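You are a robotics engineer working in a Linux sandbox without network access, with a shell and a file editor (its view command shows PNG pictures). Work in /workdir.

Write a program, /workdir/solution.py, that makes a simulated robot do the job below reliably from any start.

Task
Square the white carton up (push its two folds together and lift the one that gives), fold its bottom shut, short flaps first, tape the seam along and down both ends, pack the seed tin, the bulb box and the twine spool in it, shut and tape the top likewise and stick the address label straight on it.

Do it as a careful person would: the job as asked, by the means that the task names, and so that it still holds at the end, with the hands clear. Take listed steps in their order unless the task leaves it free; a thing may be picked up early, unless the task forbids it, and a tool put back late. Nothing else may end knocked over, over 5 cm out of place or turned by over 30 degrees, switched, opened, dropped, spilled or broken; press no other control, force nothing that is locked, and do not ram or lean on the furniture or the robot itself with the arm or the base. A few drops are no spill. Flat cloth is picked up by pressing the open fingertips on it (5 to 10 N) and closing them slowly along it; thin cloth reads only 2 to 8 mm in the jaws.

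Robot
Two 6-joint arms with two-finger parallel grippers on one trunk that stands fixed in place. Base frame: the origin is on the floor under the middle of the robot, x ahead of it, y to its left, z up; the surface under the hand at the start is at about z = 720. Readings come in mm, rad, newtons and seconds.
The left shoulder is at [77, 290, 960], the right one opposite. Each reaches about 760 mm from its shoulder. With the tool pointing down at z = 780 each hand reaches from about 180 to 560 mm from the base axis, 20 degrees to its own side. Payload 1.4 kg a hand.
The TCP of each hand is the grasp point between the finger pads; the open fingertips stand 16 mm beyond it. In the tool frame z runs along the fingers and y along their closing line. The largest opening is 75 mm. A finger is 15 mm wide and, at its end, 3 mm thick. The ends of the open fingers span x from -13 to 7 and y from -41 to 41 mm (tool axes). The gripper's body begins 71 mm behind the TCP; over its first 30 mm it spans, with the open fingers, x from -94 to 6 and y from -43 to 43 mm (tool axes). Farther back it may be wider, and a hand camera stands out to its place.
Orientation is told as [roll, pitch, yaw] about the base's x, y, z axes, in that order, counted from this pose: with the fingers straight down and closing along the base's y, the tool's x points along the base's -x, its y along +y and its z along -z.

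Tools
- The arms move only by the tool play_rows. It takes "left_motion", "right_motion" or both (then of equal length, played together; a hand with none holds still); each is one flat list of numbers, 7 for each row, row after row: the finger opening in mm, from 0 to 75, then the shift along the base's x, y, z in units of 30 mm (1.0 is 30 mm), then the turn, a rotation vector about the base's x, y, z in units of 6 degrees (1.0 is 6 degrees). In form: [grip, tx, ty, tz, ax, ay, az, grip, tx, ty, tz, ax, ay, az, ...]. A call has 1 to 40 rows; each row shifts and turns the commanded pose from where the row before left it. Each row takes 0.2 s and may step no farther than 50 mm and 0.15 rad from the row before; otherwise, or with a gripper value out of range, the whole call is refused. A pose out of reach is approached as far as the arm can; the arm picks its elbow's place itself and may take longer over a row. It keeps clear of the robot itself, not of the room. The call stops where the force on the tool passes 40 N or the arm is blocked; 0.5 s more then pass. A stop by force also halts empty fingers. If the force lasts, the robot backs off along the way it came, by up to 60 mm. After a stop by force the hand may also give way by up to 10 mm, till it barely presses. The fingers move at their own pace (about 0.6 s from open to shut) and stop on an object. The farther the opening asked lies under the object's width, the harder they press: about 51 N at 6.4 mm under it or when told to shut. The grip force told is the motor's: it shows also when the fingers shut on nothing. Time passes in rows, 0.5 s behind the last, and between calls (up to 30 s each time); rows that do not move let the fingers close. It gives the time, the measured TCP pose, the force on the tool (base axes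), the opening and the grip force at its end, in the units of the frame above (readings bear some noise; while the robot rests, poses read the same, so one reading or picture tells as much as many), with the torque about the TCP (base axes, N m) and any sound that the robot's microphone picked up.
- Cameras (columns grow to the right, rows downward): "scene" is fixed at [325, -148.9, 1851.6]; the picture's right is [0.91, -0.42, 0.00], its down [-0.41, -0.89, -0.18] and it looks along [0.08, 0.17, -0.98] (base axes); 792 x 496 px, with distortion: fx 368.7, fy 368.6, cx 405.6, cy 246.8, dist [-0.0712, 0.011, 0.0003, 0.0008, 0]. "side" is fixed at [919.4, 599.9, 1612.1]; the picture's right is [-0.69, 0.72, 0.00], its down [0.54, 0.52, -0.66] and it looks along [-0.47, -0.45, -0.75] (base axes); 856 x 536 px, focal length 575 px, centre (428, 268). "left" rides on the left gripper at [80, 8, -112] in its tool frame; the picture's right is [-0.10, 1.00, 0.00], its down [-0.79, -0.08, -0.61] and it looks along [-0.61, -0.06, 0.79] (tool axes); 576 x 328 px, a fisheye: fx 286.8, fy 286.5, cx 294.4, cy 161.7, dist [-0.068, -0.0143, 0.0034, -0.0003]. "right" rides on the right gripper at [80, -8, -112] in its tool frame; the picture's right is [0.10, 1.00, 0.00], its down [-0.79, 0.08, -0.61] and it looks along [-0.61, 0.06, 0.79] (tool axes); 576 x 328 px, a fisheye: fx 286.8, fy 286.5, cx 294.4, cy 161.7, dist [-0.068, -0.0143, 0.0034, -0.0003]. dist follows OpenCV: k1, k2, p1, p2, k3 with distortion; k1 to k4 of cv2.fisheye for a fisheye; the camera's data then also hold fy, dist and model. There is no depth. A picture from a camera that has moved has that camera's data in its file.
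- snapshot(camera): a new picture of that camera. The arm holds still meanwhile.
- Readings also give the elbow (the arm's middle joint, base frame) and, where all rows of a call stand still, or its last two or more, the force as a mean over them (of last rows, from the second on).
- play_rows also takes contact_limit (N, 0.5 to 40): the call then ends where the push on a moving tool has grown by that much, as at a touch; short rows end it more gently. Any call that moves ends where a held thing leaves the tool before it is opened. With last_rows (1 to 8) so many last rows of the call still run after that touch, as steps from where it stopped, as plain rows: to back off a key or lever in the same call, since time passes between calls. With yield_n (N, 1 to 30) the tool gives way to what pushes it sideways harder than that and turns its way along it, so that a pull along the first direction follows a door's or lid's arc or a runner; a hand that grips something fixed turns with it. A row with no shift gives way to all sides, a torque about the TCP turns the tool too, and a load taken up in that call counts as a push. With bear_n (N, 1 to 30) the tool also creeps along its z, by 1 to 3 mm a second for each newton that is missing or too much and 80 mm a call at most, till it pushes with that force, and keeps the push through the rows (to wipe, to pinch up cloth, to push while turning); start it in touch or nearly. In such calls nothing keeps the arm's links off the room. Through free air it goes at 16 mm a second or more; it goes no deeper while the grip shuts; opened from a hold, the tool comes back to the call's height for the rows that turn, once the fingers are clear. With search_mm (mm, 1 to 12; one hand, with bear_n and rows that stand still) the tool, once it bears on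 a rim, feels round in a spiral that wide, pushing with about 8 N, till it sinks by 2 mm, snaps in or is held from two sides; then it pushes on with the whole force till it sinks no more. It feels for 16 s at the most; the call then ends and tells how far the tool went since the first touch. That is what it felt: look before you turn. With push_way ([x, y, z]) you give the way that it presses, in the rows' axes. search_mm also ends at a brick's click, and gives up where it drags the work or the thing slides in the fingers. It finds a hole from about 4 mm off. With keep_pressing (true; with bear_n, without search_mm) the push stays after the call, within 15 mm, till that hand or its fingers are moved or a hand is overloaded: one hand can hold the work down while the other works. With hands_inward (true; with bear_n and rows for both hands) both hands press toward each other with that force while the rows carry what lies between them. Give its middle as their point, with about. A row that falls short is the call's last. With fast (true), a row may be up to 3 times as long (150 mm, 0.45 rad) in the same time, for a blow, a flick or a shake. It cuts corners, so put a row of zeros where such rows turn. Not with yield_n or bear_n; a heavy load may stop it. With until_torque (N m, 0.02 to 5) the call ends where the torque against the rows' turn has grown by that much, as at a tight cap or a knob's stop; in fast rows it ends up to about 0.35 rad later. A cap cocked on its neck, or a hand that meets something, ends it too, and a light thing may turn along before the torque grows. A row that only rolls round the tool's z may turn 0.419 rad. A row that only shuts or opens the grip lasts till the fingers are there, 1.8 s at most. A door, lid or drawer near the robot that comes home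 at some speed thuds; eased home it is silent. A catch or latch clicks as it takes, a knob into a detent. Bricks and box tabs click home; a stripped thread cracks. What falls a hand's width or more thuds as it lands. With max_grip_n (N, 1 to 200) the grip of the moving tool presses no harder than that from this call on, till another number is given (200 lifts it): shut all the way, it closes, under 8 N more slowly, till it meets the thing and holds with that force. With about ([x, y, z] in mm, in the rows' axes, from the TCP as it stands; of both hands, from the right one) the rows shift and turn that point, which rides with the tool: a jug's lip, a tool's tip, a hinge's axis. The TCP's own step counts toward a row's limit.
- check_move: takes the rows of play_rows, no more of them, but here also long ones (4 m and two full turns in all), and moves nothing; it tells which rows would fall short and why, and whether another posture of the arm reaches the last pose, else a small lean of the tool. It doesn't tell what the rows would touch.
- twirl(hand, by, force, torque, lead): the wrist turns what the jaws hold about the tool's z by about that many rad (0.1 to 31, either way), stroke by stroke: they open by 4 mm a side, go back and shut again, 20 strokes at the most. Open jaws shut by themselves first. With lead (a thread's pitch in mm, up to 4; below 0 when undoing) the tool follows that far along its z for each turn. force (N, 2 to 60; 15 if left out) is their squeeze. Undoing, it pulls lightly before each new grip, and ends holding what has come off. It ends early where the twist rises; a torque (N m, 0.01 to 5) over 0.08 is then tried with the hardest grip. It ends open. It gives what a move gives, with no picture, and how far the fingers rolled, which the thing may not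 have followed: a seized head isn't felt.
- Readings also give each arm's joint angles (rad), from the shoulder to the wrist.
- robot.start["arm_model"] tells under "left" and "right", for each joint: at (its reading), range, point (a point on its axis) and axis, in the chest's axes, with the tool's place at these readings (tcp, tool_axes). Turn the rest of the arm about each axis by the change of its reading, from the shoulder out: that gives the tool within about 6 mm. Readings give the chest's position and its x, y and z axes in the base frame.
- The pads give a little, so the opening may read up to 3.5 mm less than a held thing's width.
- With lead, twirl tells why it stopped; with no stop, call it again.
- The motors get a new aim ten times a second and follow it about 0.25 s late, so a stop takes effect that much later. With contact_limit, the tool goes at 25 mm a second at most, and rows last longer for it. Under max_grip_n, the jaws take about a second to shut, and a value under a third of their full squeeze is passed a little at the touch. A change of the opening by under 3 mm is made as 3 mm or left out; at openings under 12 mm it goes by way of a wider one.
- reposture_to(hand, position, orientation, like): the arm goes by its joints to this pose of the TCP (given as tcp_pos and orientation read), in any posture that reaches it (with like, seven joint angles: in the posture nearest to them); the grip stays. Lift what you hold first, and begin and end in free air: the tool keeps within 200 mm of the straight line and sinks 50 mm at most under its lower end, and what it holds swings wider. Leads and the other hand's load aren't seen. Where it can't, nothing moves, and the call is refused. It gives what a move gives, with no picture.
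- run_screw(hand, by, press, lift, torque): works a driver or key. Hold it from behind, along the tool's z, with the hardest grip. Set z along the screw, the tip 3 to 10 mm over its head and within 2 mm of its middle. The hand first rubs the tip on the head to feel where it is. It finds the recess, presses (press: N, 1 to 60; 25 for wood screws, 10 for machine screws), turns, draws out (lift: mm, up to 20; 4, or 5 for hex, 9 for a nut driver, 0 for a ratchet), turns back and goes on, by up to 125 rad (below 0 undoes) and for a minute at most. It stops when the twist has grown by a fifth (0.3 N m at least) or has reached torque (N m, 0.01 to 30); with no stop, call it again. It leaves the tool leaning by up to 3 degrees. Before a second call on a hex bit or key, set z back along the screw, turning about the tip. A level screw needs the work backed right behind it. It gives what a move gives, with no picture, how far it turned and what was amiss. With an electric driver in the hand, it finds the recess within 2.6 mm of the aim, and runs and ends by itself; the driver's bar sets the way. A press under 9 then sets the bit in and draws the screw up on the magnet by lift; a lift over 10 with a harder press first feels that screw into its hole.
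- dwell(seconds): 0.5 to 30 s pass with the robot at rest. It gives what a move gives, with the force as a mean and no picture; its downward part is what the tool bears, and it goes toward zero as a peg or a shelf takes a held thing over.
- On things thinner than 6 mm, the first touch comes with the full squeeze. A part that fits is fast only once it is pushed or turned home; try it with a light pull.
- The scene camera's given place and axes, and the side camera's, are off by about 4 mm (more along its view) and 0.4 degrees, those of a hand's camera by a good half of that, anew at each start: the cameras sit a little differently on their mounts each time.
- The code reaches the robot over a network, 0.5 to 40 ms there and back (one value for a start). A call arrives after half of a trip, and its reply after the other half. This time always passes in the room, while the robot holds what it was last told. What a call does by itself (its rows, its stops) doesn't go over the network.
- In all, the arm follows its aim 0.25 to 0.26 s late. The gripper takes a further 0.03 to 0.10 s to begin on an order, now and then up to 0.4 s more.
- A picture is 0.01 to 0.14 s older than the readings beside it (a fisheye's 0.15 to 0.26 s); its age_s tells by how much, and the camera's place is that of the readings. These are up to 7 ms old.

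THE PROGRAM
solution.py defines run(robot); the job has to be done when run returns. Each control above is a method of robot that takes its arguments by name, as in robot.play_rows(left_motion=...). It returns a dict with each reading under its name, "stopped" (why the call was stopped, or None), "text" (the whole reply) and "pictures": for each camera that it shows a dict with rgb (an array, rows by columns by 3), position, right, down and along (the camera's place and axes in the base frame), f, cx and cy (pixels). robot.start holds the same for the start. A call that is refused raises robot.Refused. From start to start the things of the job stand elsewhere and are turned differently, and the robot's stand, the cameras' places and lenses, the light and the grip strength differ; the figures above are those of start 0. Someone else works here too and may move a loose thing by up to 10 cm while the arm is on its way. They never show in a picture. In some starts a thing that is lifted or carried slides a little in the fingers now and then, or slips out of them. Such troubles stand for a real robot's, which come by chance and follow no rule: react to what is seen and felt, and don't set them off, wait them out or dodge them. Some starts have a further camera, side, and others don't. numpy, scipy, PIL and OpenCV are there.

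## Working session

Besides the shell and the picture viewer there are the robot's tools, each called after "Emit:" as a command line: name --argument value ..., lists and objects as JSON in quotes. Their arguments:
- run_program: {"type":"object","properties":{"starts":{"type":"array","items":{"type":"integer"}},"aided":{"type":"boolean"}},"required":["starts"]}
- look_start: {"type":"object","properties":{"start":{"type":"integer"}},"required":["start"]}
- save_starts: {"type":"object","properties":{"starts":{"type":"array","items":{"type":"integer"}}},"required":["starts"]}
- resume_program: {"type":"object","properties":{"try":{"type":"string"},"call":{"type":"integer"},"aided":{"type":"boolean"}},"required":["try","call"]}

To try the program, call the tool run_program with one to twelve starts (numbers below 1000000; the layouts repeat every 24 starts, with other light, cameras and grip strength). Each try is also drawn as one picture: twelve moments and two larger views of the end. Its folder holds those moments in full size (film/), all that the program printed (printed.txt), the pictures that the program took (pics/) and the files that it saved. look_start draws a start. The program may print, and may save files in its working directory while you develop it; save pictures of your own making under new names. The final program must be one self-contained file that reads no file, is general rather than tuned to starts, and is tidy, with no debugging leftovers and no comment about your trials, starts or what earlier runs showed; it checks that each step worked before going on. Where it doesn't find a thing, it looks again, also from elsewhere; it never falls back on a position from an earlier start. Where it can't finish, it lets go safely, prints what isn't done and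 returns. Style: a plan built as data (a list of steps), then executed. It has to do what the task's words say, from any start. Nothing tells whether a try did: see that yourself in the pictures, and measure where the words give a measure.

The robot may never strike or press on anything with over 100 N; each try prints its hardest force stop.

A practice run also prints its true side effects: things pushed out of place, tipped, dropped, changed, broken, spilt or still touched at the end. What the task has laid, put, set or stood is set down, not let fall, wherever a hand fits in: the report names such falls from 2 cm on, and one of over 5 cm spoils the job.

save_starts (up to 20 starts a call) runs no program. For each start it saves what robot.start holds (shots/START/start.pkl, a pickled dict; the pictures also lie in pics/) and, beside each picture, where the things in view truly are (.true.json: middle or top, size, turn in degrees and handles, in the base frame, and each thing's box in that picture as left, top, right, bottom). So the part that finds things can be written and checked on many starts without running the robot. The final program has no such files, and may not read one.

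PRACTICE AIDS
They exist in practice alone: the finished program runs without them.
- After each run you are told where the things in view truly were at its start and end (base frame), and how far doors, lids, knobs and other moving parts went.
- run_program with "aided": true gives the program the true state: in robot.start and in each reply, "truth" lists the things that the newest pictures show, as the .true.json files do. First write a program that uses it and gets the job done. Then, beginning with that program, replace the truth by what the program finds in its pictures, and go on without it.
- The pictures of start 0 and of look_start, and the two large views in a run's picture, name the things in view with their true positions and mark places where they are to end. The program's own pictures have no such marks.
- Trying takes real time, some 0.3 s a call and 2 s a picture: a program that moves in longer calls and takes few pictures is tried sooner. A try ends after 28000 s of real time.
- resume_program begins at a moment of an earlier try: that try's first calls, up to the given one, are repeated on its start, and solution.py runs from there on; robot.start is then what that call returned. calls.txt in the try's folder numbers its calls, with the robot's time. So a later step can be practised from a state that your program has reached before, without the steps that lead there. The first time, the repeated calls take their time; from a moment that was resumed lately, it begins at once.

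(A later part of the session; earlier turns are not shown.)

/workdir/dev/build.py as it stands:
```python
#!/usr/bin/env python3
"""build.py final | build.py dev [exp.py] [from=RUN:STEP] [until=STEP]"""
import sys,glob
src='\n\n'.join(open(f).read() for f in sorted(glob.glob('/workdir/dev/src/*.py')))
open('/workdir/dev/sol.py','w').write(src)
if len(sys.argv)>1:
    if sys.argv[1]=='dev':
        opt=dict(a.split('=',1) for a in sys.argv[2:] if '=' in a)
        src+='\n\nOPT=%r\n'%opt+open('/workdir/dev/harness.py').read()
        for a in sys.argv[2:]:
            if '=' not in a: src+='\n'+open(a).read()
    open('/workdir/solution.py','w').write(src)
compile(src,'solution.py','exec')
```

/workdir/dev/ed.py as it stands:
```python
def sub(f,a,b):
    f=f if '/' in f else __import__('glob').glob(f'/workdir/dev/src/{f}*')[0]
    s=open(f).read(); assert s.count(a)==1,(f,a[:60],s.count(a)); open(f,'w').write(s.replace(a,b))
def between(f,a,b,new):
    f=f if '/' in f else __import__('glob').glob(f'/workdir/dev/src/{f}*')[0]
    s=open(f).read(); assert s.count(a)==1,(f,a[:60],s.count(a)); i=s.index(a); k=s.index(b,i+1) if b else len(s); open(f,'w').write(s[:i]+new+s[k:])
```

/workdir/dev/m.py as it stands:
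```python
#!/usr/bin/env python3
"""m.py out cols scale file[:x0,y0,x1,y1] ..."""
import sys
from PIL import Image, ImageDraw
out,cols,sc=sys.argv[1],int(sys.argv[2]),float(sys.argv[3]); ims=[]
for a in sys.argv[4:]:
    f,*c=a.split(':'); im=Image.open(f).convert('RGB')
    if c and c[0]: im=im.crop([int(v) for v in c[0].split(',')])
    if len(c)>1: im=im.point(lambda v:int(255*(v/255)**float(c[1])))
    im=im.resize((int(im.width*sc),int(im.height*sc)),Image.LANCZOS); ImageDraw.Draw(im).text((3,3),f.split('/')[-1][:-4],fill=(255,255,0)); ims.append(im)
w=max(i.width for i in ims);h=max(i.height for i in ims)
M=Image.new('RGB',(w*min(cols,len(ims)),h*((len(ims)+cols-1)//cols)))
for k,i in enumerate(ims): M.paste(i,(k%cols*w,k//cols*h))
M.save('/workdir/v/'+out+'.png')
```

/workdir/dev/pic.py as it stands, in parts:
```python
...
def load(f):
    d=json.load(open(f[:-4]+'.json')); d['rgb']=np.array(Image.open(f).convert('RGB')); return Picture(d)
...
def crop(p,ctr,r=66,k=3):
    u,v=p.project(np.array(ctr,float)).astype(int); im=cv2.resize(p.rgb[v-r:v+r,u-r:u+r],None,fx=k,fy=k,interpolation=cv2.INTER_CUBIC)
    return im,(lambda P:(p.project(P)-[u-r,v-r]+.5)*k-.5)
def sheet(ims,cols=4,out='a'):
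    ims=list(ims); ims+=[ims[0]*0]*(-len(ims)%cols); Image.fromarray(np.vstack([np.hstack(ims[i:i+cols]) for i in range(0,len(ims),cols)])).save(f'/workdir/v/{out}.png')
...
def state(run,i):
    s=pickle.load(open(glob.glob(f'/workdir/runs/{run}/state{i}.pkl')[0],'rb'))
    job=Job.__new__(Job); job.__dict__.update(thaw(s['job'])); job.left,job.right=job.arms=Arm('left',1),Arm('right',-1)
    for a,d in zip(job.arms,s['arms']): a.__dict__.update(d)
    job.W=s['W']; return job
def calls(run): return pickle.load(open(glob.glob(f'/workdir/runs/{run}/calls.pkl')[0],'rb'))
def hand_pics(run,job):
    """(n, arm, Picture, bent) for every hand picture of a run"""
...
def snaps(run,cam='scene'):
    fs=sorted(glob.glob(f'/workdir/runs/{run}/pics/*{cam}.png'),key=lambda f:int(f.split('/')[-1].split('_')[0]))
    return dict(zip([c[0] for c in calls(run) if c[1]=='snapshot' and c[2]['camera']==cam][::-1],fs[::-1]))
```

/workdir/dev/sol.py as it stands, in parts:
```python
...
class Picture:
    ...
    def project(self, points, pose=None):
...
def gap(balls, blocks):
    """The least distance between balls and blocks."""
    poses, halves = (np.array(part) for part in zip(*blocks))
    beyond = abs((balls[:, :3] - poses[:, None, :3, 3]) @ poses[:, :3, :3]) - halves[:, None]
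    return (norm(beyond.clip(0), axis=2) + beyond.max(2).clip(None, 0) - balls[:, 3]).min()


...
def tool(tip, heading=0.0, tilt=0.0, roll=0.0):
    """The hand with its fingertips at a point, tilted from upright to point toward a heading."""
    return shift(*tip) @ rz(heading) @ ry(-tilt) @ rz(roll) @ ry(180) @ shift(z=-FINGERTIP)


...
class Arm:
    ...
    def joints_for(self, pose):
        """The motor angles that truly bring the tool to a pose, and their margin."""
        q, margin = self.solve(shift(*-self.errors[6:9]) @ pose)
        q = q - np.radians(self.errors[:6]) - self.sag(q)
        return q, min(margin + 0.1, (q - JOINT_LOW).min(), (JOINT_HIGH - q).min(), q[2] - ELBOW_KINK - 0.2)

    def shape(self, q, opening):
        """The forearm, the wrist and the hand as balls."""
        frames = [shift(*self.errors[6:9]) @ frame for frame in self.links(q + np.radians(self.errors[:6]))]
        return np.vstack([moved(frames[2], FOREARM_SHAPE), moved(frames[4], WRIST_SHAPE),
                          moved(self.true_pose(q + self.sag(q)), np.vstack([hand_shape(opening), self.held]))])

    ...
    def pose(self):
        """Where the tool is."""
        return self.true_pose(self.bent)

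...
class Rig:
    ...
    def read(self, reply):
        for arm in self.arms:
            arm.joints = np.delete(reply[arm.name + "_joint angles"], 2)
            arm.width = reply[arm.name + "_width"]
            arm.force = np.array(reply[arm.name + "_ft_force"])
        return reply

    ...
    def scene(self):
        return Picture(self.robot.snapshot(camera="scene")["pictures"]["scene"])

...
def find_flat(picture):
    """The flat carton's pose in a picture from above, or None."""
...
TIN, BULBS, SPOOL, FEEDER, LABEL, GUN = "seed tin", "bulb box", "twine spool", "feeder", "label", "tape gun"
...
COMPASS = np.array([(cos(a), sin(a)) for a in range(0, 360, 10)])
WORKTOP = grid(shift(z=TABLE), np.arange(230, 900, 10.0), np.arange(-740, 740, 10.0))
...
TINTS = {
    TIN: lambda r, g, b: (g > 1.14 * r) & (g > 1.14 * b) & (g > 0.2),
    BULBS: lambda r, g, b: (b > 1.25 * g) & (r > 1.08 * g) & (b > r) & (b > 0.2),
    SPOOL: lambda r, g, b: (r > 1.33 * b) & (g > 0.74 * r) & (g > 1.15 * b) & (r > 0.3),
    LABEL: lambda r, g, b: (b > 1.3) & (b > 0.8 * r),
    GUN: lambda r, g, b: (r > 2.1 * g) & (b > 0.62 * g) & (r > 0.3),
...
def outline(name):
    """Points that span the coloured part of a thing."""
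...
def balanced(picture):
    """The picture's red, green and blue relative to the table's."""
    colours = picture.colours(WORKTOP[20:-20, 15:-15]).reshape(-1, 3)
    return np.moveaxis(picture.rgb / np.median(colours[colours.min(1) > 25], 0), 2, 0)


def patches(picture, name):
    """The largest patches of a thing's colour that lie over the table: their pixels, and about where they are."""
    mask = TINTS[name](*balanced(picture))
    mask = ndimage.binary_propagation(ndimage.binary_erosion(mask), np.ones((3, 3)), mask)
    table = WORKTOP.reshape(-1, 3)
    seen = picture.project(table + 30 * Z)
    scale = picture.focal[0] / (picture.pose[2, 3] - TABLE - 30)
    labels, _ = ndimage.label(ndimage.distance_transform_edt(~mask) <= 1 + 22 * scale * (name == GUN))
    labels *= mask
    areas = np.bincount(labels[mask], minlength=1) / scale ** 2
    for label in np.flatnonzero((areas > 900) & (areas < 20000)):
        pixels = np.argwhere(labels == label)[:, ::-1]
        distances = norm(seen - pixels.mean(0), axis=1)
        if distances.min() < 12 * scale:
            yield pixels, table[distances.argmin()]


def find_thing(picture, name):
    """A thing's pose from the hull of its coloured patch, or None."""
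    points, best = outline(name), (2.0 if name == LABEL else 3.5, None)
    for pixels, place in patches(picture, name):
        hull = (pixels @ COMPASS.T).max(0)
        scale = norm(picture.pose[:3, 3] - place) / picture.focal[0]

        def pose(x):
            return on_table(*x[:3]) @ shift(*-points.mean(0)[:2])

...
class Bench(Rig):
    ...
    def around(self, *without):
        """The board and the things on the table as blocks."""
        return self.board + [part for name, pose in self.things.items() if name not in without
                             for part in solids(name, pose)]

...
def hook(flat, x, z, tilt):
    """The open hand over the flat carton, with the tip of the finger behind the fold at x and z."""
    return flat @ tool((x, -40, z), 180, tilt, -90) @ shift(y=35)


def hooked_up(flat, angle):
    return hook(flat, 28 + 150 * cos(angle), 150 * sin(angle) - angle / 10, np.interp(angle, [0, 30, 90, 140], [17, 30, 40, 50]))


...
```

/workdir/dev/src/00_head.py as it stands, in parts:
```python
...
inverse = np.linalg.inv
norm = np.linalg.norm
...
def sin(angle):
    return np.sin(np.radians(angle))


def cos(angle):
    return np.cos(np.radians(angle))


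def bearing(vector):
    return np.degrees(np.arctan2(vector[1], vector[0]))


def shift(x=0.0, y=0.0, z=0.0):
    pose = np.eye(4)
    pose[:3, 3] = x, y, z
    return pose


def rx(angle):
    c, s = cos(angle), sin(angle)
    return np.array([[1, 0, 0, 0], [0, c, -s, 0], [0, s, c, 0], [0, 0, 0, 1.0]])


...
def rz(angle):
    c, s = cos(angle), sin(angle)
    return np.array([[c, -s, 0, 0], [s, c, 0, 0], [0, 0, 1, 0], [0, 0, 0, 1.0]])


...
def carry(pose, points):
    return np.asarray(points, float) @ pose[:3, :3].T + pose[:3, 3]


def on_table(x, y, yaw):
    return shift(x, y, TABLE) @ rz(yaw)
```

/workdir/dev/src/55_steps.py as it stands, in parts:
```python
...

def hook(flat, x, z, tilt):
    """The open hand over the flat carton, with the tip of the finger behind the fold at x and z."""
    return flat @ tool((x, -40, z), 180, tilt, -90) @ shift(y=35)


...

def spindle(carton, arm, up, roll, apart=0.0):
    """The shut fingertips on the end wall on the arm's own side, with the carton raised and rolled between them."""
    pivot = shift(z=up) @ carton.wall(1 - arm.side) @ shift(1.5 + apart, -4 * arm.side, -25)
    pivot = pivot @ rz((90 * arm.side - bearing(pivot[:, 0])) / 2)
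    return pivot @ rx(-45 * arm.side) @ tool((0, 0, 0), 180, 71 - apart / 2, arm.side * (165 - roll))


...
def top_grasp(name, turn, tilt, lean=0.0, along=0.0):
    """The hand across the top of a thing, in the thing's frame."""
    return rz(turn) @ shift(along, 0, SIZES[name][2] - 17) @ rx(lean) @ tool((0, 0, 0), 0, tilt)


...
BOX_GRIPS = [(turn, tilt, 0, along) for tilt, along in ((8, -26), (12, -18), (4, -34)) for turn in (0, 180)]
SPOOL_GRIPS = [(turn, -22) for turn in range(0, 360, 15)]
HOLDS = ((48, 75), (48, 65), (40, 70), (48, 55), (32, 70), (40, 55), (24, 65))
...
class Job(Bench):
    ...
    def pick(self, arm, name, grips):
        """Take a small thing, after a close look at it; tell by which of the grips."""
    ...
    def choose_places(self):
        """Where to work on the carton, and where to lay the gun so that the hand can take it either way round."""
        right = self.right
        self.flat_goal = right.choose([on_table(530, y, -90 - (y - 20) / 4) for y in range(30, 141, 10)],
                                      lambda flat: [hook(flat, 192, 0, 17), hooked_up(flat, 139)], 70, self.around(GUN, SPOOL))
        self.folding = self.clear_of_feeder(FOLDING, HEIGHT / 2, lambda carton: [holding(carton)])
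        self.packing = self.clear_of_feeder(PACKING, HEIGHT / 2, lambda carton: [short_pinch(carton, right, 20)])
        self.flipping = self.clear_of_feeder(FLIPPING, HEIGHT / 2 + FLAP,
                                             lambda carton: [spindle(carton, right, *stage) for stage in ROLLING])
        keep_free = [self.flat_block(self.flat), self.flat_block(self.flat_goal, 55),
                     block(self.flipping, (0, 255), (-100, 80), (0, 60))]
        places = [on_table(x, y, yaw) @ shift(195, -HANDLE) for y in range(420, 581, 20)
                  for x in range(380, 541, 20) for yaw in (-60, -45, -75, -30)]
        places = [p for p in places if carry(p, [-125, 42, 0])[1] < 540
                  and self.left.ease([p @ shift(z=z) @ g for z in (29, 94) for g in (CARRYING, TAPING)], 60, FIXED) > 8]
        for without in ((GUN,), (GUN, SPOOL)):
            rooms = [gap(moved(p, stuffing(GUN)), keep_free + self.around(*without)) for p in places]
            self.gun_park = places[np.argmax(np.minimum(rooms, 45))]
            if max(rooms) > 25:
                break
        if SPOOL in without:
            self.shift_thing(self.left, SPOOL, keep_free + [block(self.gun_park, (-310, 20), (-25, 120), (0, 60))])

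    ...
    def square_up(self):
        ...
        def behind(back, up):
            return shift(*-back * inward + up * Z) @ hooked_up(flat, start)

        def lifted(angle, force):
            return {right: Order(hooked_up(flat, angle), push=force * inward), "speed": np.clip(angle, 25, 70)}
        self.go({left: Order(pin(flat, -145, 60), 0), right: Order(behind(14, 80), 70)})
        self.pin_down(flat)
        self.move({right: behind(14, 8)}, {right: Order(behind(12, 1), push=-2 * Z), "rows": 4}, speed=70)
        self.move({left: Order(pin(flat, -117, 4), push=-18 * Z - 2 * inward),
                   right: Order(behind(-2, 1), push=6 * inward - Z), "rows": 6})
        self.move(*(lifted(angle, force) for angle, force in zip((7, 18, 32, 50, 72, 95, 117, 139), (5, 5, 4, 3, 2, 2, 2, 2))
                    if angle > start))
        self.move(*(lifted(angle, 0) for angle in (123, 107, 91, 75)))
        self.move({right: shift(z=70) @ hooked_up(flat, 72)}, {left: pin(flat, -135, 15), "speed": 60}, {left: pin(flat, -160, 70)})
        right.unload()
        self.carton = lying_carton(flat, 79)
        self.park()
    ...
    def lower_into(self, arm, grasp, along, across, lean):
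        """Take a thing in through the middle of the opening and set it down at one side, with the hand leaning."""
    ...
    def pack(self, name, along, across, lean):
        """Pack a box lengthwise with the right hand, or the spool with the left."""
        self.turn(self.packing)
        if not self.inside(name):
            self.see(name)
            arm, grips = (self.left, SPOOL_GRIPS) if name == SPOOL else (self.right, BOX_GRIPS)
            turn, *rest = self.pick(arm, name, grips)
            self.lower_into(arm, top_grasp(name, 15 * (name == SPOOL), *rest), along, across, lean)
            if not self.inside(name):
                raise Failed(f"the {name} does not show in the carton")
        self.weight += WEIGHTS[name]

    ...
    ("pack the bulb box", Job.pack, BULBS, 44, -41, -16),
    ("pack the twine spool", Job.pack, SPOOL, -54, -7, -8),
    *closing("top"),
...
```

```bash
cd /workdir/dev && export OMP_NUM_THREADS=1 && cat > c5.py <<'E'
from pic import *
import re
for run in sys.argv[1:]:
    try: j=state(run,7)
    except Exception: continue
    S=snaps(run); out=[]; flat=j.flat
    for l in open(f'/workdir/runs/{run}/trace.txt'):
        m=re.match(r'(\d+) \S+ (square_up|pin_down) (\d+) (.*)',l)
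        if not m: continue
        if m[2]=='square_up' and ' w70' in l and ' w0' in l and not out:
            flat=find_flat(load(S[max(k for k in S if k<int(m[1]))])); flat=j.flat if flat is None else flat
        ps=[(a,carry(inverse(flat),np.array(p.split(),float))) for a,p in re.findall(r'([lr]) \[(.*?)\] lag',m[4])]
        if any(abs(p[2])>200 and a=='l' for a,p in ps):
            print(run,' '.join(out)); out=[]; continue
        if m[2]=='pin_down' and m[3] not in('9','11'): continue
        out.append(m[2][0]+':'+'/'.join(f'{a}{p[0]:.0f},{p[1]:.0f},{p[2]:.0f}' for a,p in ps) if out else '')
    if out: print(run,' '.join(out))
E
python3 c5.py 085_start{21,0,22,1,9,10,13} 083_start{0,3,9,10,13,22}
```

```text
085_start21  p:l-66,-122,6 p:l-64,-124,1 s:r189,-39,17 s:l-63,-126,0/r166,-37,12 s:r-94,-39,89 s:r62,-39,135 s:l-61,-155,73/r70,-40,202
085_start21  p:l-66,-121,5 p:l-64,-124,1 s:r189,-39,17 s:l-62,-127,-1/r163,-37,12 s:r-94,-40,86 s:r63,-43,133 s:l-61,-154,75/r68,-39,204
085_start21  p:l-66,-121,6 p:l-64,-123,2 s:r188,-39,15 s:l-61,-126,0/r160,-35,12 s:r-94,-40,88 s:r62,-39,133 s:l-61,-153,76/r69,-39,206
085_start0  p:l-63,-119,11 p:l-62,-125,1 s:r190,-44,-1 s:l-61,-127,-2/r172,-44,-1 s:r-91,-43,89 s:r68,-42,135 s:l-61,-155,73/r76,-42,204
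085_start0  p:l-67,-121,6 p:l-65,-124,1 s:r191,-40,-1 s:l-63,-127,-1/r174,-43,0 s:r-76,-36,104 s:r67,-42,135 s:l-63,-156,74/r74,-42,205
085_start22  p:l-63,-121,8 p:l-63,-124,2 s:r190,-41,-1 s:l-64,-126,0/r174,-42,1
085_start1  p:l-67,-119,5 p:l-66,-121,2 s:r192,-40,-3 s:l-66,-124,1/r173,-41,-1 s:r-74,-34,102 s:r64,-39,136 s:l-65,-156,75/r68,-35,207
085_start9  p:l-65,-121,8 p:l-65,-124,2 s:r192,-43,-3 s:l-65,-126,0/r174,-44,1 s:r-78,-33,102 s:r67,-42,135 s:l-61,-152,75/r72,-40,205
085_start10  p:l-64,-121,6 p:l-64,-123,3 s:r187,-37,7 s:l-63,-125,1/r176,-39,2 s:r-86,-28,121 s:r65,-45,134 s:l-67,-155,74/r71,-43,209
085_start13  p:l-65,-120,8 p:l-65,-123,2 s:r191,-43,-1 s:l-65,-125,0/r174,-46,-1 s:r-79,-36,103 s:r66,-42,137 s:l-64,-156,74/r73,-39,206
083_start0  p:l-67,-120,6 p:l-64,-121,2 s:r191,-41,-1 s:l-64,-124,-1/r173,-43,0 s:r-74,-36,104 s:r68,-41,135 s:l-63,-156,73/r75,-42,208
083_start3  p:l-65,-119,7 p:l-65,-122,0 s:r190,-41,-1 s:l-65,-124,-1/r174,-43,-1 s:r-74,-35,102 s:r64,-41,135 s:l-62,-155,72/r70,-40,207
083_start9  p:l-65,-120,6 p:l-65,-123,2 s:r190,-40,1 s:l-64,-124,1/r175,-42,1 s:r-82,-32,104 s:r63,-41,137 s:l-64,-154,73/r69,-40,210
083_start10  p:l-65,-122,6 p:l-64,-123,3 s:r189,-37,12 s:l-63,-125,1/r174,-38,3 s:r-82,-30,111 s:r66,-41,136 s:l-68,-155,74/r70,-41,210
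083_start13  p:l-67,-120,7 p:l-66,-122,2 s:r191,-41,-1 s:l-66,-125,0/r174,-46,0 s:r-82,-35,102 s:r67,-40,136 s:l-63,-157,73/r74,-38,206
083_start22  p:l-66,-119,8 p:l-65,-123,2 s:r192,-44,-1 s:l-64,-124,1/r173,-46,0 s:r-76,-34,104 s:r66,-40,133 s:l-64,-155,72/r74,-39,202
```

```bash
cd /workdir && grep -h "errors" runs/085_start*/log.txt | dev/sq; dev/tr 085_start21 128 136; python3 dev/build.py dev from=085_start21:7 until=8 film=square_up cams=scene,right
```

```text
[62 90s] errors [-0.6 -0.5 0.4 4.2 0.1 -3.7 23.9 4.6 -2.5 2.6 0.1 -0.4 -0.1 -0.1 -0.1] [-1 -0.2 0.4 1.2 -4.4 1.7 15.4 -0.5 3.6 0.8 2 -0.1 -0.1 0 0.1] flat [484.7 -10.9] -86.92559962296197
[64 96s] errors [-0.5 -0.8 0.3 -0.8 -1.2 -0.4 -8 3.2 0.6 4.3 -1.3 -3.6 0 -0.1 -0.1] [0.4 -0.4 0.4 -2.7 0.8 0.5 -12.5 1.3 4.7 2.6 2.4 -0.6 0.1 -0.2 0] flat [476.6 19.7] -100.3643387160429
[62 89s] errors [-0.4 -1.2 0.3 -0.5 -1.9 -3.3 12.9 2.3 -1.3 -0.3 -0.5 -0.4 -0.4 0.1 0] [-0.9 -1.3 0.3 1.1 0.1 -1.9 13.5 8.3 -3.5 -2.4 0.6 5.3 0 0 -0.1] flat [540.7 22.8] 8.057917431982794
[57 85s] errors [0.8 -0.9 0.5 2.1 3.1 -2.2 13.7 -16.4 -1.7 3.2 -0.5 -2 -0.1 -0.1 0] [0.4 -0.6 0.5 -1.4 2.4 3.2 0 -10 3.4 2.1 3.2 1.5 0 0 0] flat [401.4 -87.5] -91.56738641963625
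[54 82s] errors [-1.1 -1.1 0.4 3.3 -2.1 0.9 24.6 -3.9 -4.6 2.1 0.7 -0.7 -0.2 -0.1 -0.1] [-0.5 -0.8 0.6 1 0.2 0.1 14.7 -1.5 0.9 -3.8 1.1 1.9 0.1 0 -0.1] flat [533.7 89.3] -11.525816928157074
[62 86s] errors [-0.2 -0.1 0.3 -3.2 -0.2 0.5 -9.3 -1.8 5.1 -0.4 -2.6 -0.8 -0.4 -0.2 -0.1] [-0.6 -0.8 0.5 -0.4 -1.1 1.6 1.6 -2.9 1.1 0.3 -1 -1.5 0.3 -0.1 0] flat [472.6 -62] -119.87375325384568
[62 93s] errors [0.8 -1.1 0.3 3.4 1.5 -1.2 21.4 -1.8 -2.9 1.2 0.3 -2.3 0 -0.3 -0.1] [-0.2 -0.3 0.1 -1.1 0.4 0.3 1 0 3.4 -0.6 0.8 0.9 -0.1 -0.1 0.2] flat [481.3 33.1] -79.42828456155259
[62 88s] errors [-0.2 -0.6 0.4 -2.1 0.4 -1 -11.9 0 3 -1.9 0.5 5.4 -0.2 -0.3 -0.1] [-0.1 -0.2 -0.5 2.8 1.6 -2.2 4.6 8.5 -1.4 -1.3 1.1 -1.4 -0.2 0.1 0] flat [469.5 -24.9] -80.06134656029568
129 pin_down 9 l [423 131 726] lag[3 -1 1] a1 w0
130 pin_down 11 l [420 129 721] lag[7 0 1] a1 w0
131 square_up 18 r [482 -131 737] lag[-1 -1 -16] a0 w70
132 square_up 19 l [418 128 720] lag[10 2 4] a3 w0 r [486 -108 732] lag[-3 -10 -11] a2 w70
134 square_up 21 r [508 151 809] lag[-2 -8 -4] a2 w70
135 square_up 23 r [494 -4 855] lag[-2 -5 3] a1 w70
136 square_up 24 l [389 129 793] lag[-5 4 -3] a1 w0 r [492 -12 922] lag[-1 -5 3] a1 w70
```

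Emit:
resume_program --try "085_start21" --call 116 --aided true

```text
start 21: the program ran to its end; ended at 269 s after 34 calls; force stops 0; side effects: none; picture: runs/086_start21/film.png
truly, at the start (base frame, mm): white carton middle [451.0, 109.0, 722.0], turned -12.0 degrees; seed tin middle [434.0, -164.0, 734.0], turned 99.0 degrees; white carton inside top [442.0, 65.0, 798.0], turned -12.0 degrees; bulb box middle [419.0, -459.0, 740.0], turned -116.0 degrees; twine spool middle [430.0, 461.0, 740.0], turned -89.0 degrees; address label middle [577.0, -232.0, 795.0], turned -122.0 degrees; white carton left wall middle [421.0, 115.0, 728.0], turned to 2.0 degrees (shut 90.0, open 0.0); white carton left top flap middle [438.0, 198.0, 728.0], turned to 0.0 degrees (shut 90.0, open 0.0); white carton left bottom flap middle [404.0, 31.0, 728.0], turned to 0.0 degrees (shut 90.0, open 0.0); white carton front top flap middle [468.0, 196.0, 722.0], turned to 0.0 degrees (shut 90.0, open 0.0); white carton front bottom flap middle [433.0, 22.0, 722.0], turned to 0.0 degrees (shut 90.0, open 0.0); red tape gun middle [514.0, 304.0, 749.0], turned 10.0 degrees; white carton back wall middle [598.0, 79.0, 731.0], turned to 178.0 degrees (shut 90.0, open 0.0); white carton back top flap middle [615.0, 166.0, 731.0], turned to 0.0 degrees (shut 90.0, open 0.0); white carton back bottom flap middle [580.0, -8.0, 731.0], turned to 0.0 degrees (shut 90.0, open 0.0); white carton right bottom flap middle [610.0, -11.0, 724.0], turned to -0.0 degrees (shut 90.0, open 0.0)
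truly, at the end (base frame, mm): white carton middle [533.0, 136.0, 722.0], turned -95.0 degrees; seed tin middle [396.0, -316.0, 734.0], turned -90.0 degrees; white carton inside top [488.0, 140.0, 799.0], turned -95.0 degrees; bulb box middle [419.0, -459.0, 740.0], turned -116.0 degrees; twine spool middle [430.0, 461.0, 740.0], turned -89.0 degrees; address label middle [577.0, -232.0, 795.0], turned -122.0 degrees
truly, parts that move: white carton left wall turns from 90 (shut) to 0 (open) degrees: 2 at the start, 2 to 2 on the way, 2 at the end; white carton left top flap turns from 90 (shut) to 0 (open) degrees: 0 at the start, 0 to 0.4 on the way, 0.3 at the end; white carton left bottom flap turns from 90 (shut) to 0 (open) degrees: 0 at the start, 0 to 0 on the way, 0 at the end; white carton front top flap turns from 90 (shut) to 0 (open) degrees: 0 at the start, 0 to 0 on the way, 0 at the end; white carton front bottom flap turns from 90 (shut) to 0 (open) degrees: 0 at the start, 0 to 0 on the way, -0 at the end; white carton back wall turns from 90 (shut) to 0 (open) degrees: 178 at the start, 178 to 178 on the way, 178 at the end; white carton back top flap turns from 90 (shut) to 0 (open) degrees: 0 at the start, 0 to 0 on the way, 0 at the end; white carton back bottom flap turns from 90 (shut) to 0 (open) degrees: 0 at the start, 0 to 0.5 on the way, 0.4 at the end
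EXC 7 the carton did not open
```

```bash
cd /workdir && R=runs/086_start21/v; python3 dev/m.py a 2 1.2 $R/000*right.png $R/001*right.png $R/001*scene.png $R/002*scene.png
```

```text
(no output)
```

View /workdir/v/a.png

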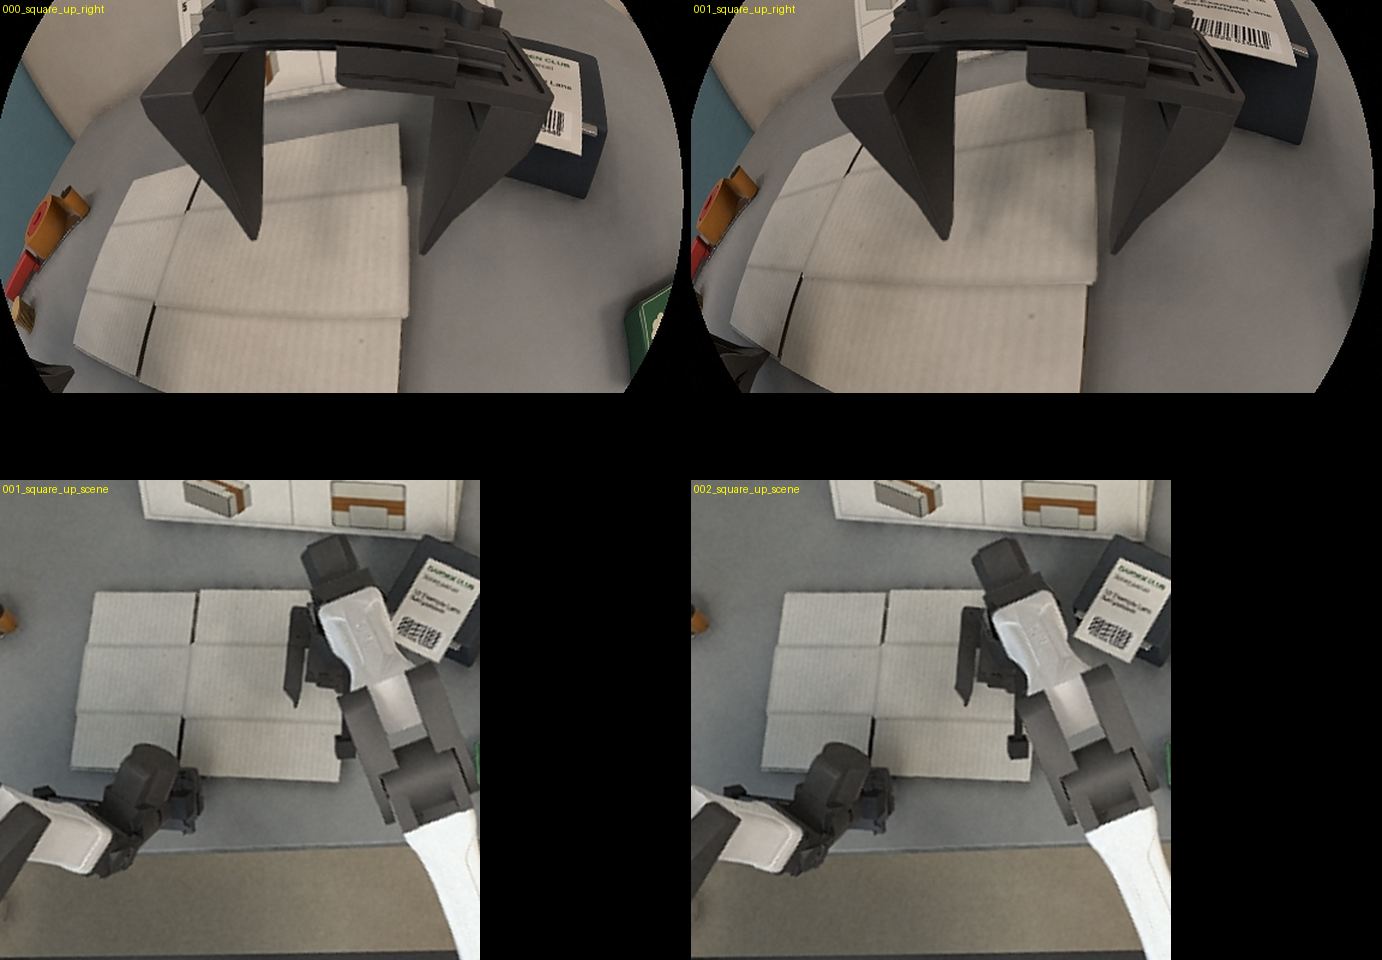

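```bash
cd /workdir/dev && export OMP_NUM_THREADS=1 && cat > c6.py <<'E'
from pic import *
np.set_printoptions(precision=2)
for run in ('085_start21','085_start10','085_start0'):
    j=state(run,7); r=j.right; print(run,j.flat_goal[:2,3],bearing(j.flat_goal[:,0]),j.flat[:2,3],bearing(j.flat[:,0]),j.things[FEEDER][:2,3],bearing(j.things[FEEDER][:,0]))
    q,m=r.joints_for(hook(j.flat,190,1,17)); print(q,m)
    if run.endswith('21'):
        C={c[0]:c for c in calls(run)}; print(np.delete(C[131][3]['right_joint angles'],2))
    for y in range(30,141,20):
        f=on_table(530, y, -90 - (y - 20) / 4); 
        print(y,[(round(100*m),round(gap(r.shape(q,70),j.around(GUN,SPOOL)))) for q,m in map(r.joints_for,(hook(f,192,0,17),hooked_up(f,139)))],end=' ')
    print()
E
python3 c6.py; grep -B1 "^131 " ../runs/085_start21/trace.txt | cut -c1-200
```

```text
085_start21 [530.  60.] -100.0 [538.21  53.97] -95.22789637222036 [ 607.38 -248.76] -31.434248642357783
[0.32 1.01 1.3  0.68 1.29 0.42] 0.8565466574802559
[0.33 0.97 1.29 0.72 1.29 0.42]
30 [(84, -4), (45, 196)] 50 [(94, 4), (40, 211)] 70 [(102, 29), (31, 227)] 90 [(108, 57), (18, 231)] 110 [(113, 86), (-8, 233)] 130 [(97, 116), (-12, 241)] 
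085_start10 [530. 100.] -110.0 [540.99  94.79] -107.3375801272124 [ 523.7  -208.58] -10.148557842599725
[0.44 0.91 1.51 0.51 1.35 0.78] 1.0303389905556852
30 [(83, -40), (49, 176)] 50 [(92, -28), (44, 189)] 70 [(101, -22), (37, 204)] 90 [(108, -2), (27, 216)] 110 [(112, 25), (9, 217)] 130 [(96, 48), (-11, 214)] 
085_start0 [530.  30.] -92.5 [526.61  22.51] -90.62765233757416 [ 712.06 -248.13] -5.360955854933307
[0.26 0.99 1.32 0.71 1.36 0.24] 0.8273160725563962
30 [(85, 60), (47, 233)] 50 [(95, 84), (42, 248)] 70 [(103, 109), (33, 264)] 90 [(110, 136), (21, 267)] 110 [(115, 161), (-2, 266)] 130 [(100, 185), (-12, 260)] 
130 242s pin_down 11 l [420. 129. 721.] lag[ 7. -0.  1.] a1 w0
131 245s square_up 18 r [ 482. -131.  737.] lag[ -1.  -1. -16.] a0 w70
```

```bash
cd /workdir/dev && export OMP_NUM_THREADS=1 && cat > e1.py <<'E'
from ed import *
sub('55','''    pivot = pivot @ rz((90 * arm.side - bearing(pivot[:, 0])) / 2)
    return pivot @ rx(-45 * arm.side)''','''    askew = bearing(pivot[:, 0]) - bearing(carton.pose[:2, 3] - (60, 0)) - 90 * arm.side
    return pivot @ rz(-askew / 2) @ rx(-45 * arm.side)''')
between('55','def hook(flat, x, z, tilt):','def spindle','''def hook(flat, angle):
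    """The open hand over the carton, with the tip of one finger behind the fold that is lifted to an angle."""
    fold = flat @ shift(28 + 150 * cos(angle), -40, 150 * sin(angle) - angle / 10) @ rx(max(0, 20 - angle / 2.5))
    return fold @ tool((0, 0, 0), 180, np.interp(angle, [0, 30, 90, 140], [17, 30, 40, 50]), -90) @ shift(y=35)


''')
sub('55','lambda flat: [hook(flat, 192, 0, 17), hooked_up(flat, 139)], 70, self.around(GUN, SPOOL))','lambda flat: [hook(flat @ shift(25, 15), 0), hook(flat, 139)], 70, self.around(GUN, SPOOL))')
f='/workdir/dev/src/55_steps.py'; s=open(f).read(); open(f,'w').write(s.replace('hooked_up(','hook('))
sub('55','[(turn, -22) for turn','[(turn, -16) for turn')
sub('55','SPOOL, -54, -7, -8)','SPOOL, -46, -21, -11)')
sub('55','''            turn, *rest = self.pick(arm, name, grips)
            self.lower_into(arm, top_grasp(name, 15 * (name == SPOOL), *rest), along, across, lean)
''','''            grip = self.pick(arm, name, grips)
            self.lower_into(arm, top_grasp(name, 0, *grip[1:]), along, across, lean)
''')
sub('55','push=-18 * Z - 2 * inward','push=-17 * Z - 2 * inward')
E
python3 e1.py; python3 build.py; cat > c7.py <<'E'
from pic import *
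for run in ('085_start21','085_start10'):
    j=state(run,7); r=j.right
    for y in range(30,141,20):
        f=on_table(530, y, -90 - (y - 20) / 4); 
        print(y,[(round(100*m),round(gap(r.shape(q,70),j.around(GUN,SPOOL)))) for q,m in map(r.joints_for,(hook(f@shift(25,15),0),hook(f,139)))],end=' ')
    print()
run='085_start4'; j=state(run,3); H=[h for h in hand_pics(run,j) if h[0]>65][:4]; ims=[]
for n,a,p,b,w in H:
    t=find_thing(p,TIN); print(n,find_thing.last,None if t is None else (t[:2,3],bearing(t[:,0])),p.pose[:3,3],p.pose[:3,2])
    im=p.rgb.copy(); m=TINTS[TIN](*balanced(p)); im[m^ndimage.binary_erosion(m)]=(255,255,0)
    for q in p.project(carry(j.things[TIN],outline(TIN))): cv2.circle(im,tuple(np.int32(q)),2,(255,0,0),-1)
    ims.append(im[::-1,::-1])
sheet(ims[:2],2)
E
python3 c7.py
```

```text
30 [(125, -2), (45, 196)] 50 [(119, 24), (40, 211)] 70 [(115, 51), (31, 227)] 90 [(114, 77), (18, 231)] 110 [(115, 105), (-8, 233)] 130 [(98, 135), (-12, 241)] 
30 [(124, -33), (49, 176)] 50 [(118, -26), (44, 189)] 70 [(113, -11), (37, 204)] 90 [(111, -1), (27, 216)] 110 [(112, 28), (9, 217)] 130 [(97, 61), (-11, 214)] 
69 3.5 None [ 349.2 -493.1  821.4] [ 0.4  0.9 -0.1]
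74 3.5 None [ 349.4 -493.2  825. ] [ 0.4  0.9 -0.1]
79 3.5 None [ 349.8 -493.2  822.3] [ 0.4  0.9 -0.1]
84 3.5 None [ 349.4 -493.2  823.9] [ 0.4  0.9 -0.1]
```

View /workdir/v/a.png

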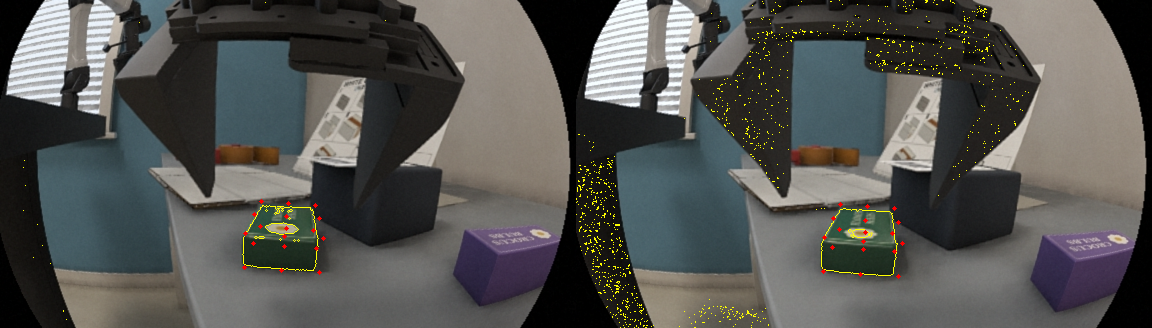

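```bash
cd /workdir/dev && export OMP_NUM_THREADS=1 && cat > e1.py <<'E'
from ed import *
between('35','def patches(picture, name):','        def pose(x):','''def patches(picture, name):
    """The sizeable patches of a thing's colour over the table: their pixels, about where they are, a pixel's size there."""
    mask = TINTS[name](*balanced(picture))
    mask = ndimage.binary_propagation(ndimage.binary_erosion(mask), np.ones((3, 3)), mask)
    table = WORKTOP.reshape(-1, 3) + 25 * Z
    seen = picture.project(table)
    scales = norm(table - picture.pose[:3, 3], axis=1) / picture.focal[0]
    labels = mask * ndimage.label(ndimage.distance_transform_edt(~mask) <= 1 + 22 / scales.min() * (name == GUN))[0]
    for label in np.flatnonzero(np.bincount(labels[mask]) > 40):
        pixels = np.argwhere(labels == label)[:, ::-1]
        distances = norm(seen - pixels.mean(0), axis=1)
        scale = scales[distances.argmin()]
        if distances.min() * scale < 13 and 900 < len(pixels) * scale ** 2 < 24000:
            yield pixels, table[distances.argmin()], scale


def find_thing(picture, name):
    """A thing's pose from the hull of its coloured patch, or None."""
    points, best = outline(name), (2.0 if name == LABEL else 3.5, None)
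    for pixels, place, scale in patches(picture, name):
        hull = (pixels @ COMPASS.T).max(0)

''')
E
python3 e1.py; python3 build.py; python3 c7.py | tail -4; cat > c8.py <<'E'
from pic import *
for s in range(24):
    f=glob.glob(f'/workdir/shots/{s}/pics/*scene.png')[0]; p=load(f); T=json.load(open(f[:-4]+'.true.json')); T={t['name']:t for t in (T if isinstance(T,list) else T['things'])}; out=[]
    for n,tn in {TIN:TIN,BULBS:BULBS,SPOOL:SPOOL,GUN:'red tape gun',LABEL:'address label'}.items():
        t=find_thing(p,n)
        if t is None: out.append('--'+('!' if tn in T else '')); continue
        if n==GUN: t=t@shift(-141,50)
        out.append(f"{norm(t[:2,3]-T[tn]['centre'][:2]):.0f}/{find_thing.last:.1f}" if tn in T else '?')
    print(s,*out,end=' | ')
E
python3 c8.py; echo; cd ..; dev/lg 085_start22 18 | grep -v "^\[...\] \[" ; grep -A1 stick_label runs/085_start22/trace.txt | dev/sq | sed 's/inside.*y-13[0-9].0//; s/[0-9]*s stick_label//' | grep -v '^--' | paste - - | cut -c1-150; cd dev; cat > c9.py <<'E'
from pic import *
run='085_start22'; j=state(run,24); H=hand_pics(run,j)[-3:]; ims=[h[2].rgb[::-1,::-1] for h in H]
S=snaps(run); p=load(S[max(S)]); im=crop(p,j.carton.pose[:3,3],55,3)[0]; ims.append(np.pad(im[:328],((0,0),(0,576-330),(0,0))))
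sheet(ims,2)
E
python3 c9.py
```

```text
69 0.7200844502996505 (array([ 453.3, -283.5]), np.float64(61.08622216061922)) [ 349.2 -493.1  821.4] [ 0.4  0.9 -0.1]
74 0.7469724720742357 (array([ 452.8, -284.1]), np.float64(60.98372572262926)) [ 349.4 -493.2  825. ] [ 0.4  0.9 -0.1]
79 0.8320173860389046 (array([ 452.2, -283.8]), np.float64(61.22184779481105)) [ 349.8 -493.2  822.3] [ 0.4  0.9 -0.1]
84 0.7816198296216297 (array([ 453.2, -283.4]), np.float64(61.44074192609361)) [ 349.4 -493.2  823.9] [ 0.4  0.9 -0.1]
0 --! 12/1.7 7/0.8 --! 10/0.9 | 1 4/1.5 4/1.1 9/0.7 7/2.0 5/0.4 | 2 --! 1/1.2 3/0.7 6/1.8 2/0.8 | 3 6/1.4 5/1.1 7/0.6 ? 7/0.7 | 4 5/1.9 5/1.1 6/0.6 --! 4/0.5 | 5 3/1.8 3/2.1 5/0.9 5/2.0 4/0.6 | 6 --! 3/1.3 9/0.6 -- 3/0.6 | 7 15/3.2 --! 12/0.6 12/1.1 --! | 8 --! 13/1.6 19/0.7 ? 14/0.9 | 9 4/1.3 5/0.8 8/0.6 6/1.5 7/0.6 | 10 --! 11/3.2 15/0.6 --! --! | 11 12/0.9 11/1.4 15/0.9 --! 12/0.8 | 12 2/1.6 3/1.0 --! --! 2/0.5 | 13 14/1.7 --! 15/0.5 11/1.2 12/0.6 | 14 5/1.2 6/1.0 6/0.4 8/1.5 7/0.8 | 15 9/1.7 --! 13/0.6 15/1.2 10/0.5 | 16 4/1.3 6/0.8 --! --! 5/0.4 | 17 12/1.2 13/1.4 12/0.6 --! 13/0.6 | 18 16/2.0 17/1.8 14/0.9 15/1.4 16/0.7 | 19 9/1.1 9/0.7 --! --! 11/0.5 | 20 2/1.2 4/1.0 5/2.7 -- 3/0.4 | 21 11/1.4 --! --! --! 9/0.7 | 22 --! 4/1.5 2/0.7 3/1.7 4/0.9 | 23 --! 5/1.2 9/0.8 --! 5/1.1 | 
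[374] == 18
[376] False bulb box [503 -34 747] y-142.0 seed tin [455 30 741] y-138.0 twine spool [444 412 740] y30.0
[377] see [445 413] 123 | twine spool [444 412 740] y30.0
[401] True bulb box [501 -29 747] y-140.0 seed tin [452 34 741] y-137.0 twine spool [418 -64 747] y-35.0
[402] == 19
[426] == 20
[440] == 21
[461] == 22
[494] == 23
[495] see [547 474] -43 | 
[515] rise 1.4
[525] touch -0.3
[532] rise 2.7
[548] taped 1.0
[552] taped 1.0
[552] taped 1.0
[554] == 24
[556] see [599 -342] 26 | address label [599 -341 795] y-64.0
[606] == 25
[607] see [550 476] -43 | 
[622] == end 26
557  12 r [515 -383 842] lag[2 2 3] a1 w24	 # 1 address label [599 -341 795] y-64.0
561  14 r [522 -379 790] lag[3 1 5] a1 w24	 # 2 address label [599 -341 795] y-64.0
564  15 r [524 -378 792] lag[2 1 3] a0 w24	 # 3 address label [599 -341 795] y-64.0
567  15 r [526 -379 795] lag[0 1 0] a0 w24	 # 4 address label [599 -341 795] y-64.0
570  16 r [558 -363 799] lag[-1 1 -4] a0 w24	 # 5 address label [599 -341 795] y-64.0
572  17 r [560 -363 800] lag[-3 1 -5] a0 w0	 # 6 address label [600 -341 801] y-64.0
574  18 r [559 -360 906] lag[-2 -2 -1] a0 w0	 # 7 address label [593 -341 885] y-65.0 t32
578  21 r [484 -33 924] lag[-1 -1 1] a1 w0	 # 8 address label [506 -5 899] y-46.0 t35
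580  22 r [484 -33 877] lag[0 0 2] a1 w0	 # 9 address label [507 -6 854] y-47.0 t36
582  23 r [479 -39 832] lag[-2 -2 -3] a1 w0	 # 10 address label [507 -7 831] y-47.0 t2
584  27 l [530 26 879] lag[0 -2 6] a1 w0	 # 11 address label [507 -7 831] y-46.0 t1
586  28 l [527 26 823] lag[3 -1 2] a1 w0	 # 12 address label [507 -7 831] y-46.0 t1
588  29 l [498 3 824] lag[3 -6 1] a2 w0	 # 13 address label [507 -7 831] y-46.0 t1
590  30 r [448 -67 832] lag[-1 -1 0] a0 w8	 # 14 address label [506 -8 827] y-46.0 t1
592  31 r [435 -82 877] lag[-2 0 -3] a1 w8	 # 15 address label [506 -8 827] y-46.0 t1
594  32 r [222 -545 1001] lag[-5 4 -5] a2 w8	 # 16 address label [506 -8 827] y-46.0 t1
596  33 l [471 -25 824] lag[3 -4 1] a2 w0	 # 17 address label [506 -8 825] y-46.0
598  34 l [482 -33 893] lag[-8 4 -9] a3 w0	 # 18 address label [506 -8 825] y-46.0
600  35 l [497 3 908] lag[-17 15 -6] a5 w75	 # 19 address label [506 -8 825] y-46.0
604  37 l [214 544 1001] lag[-2 4 2] a1 w75	 # 20 address label [506 -8 825] y-46.0
```

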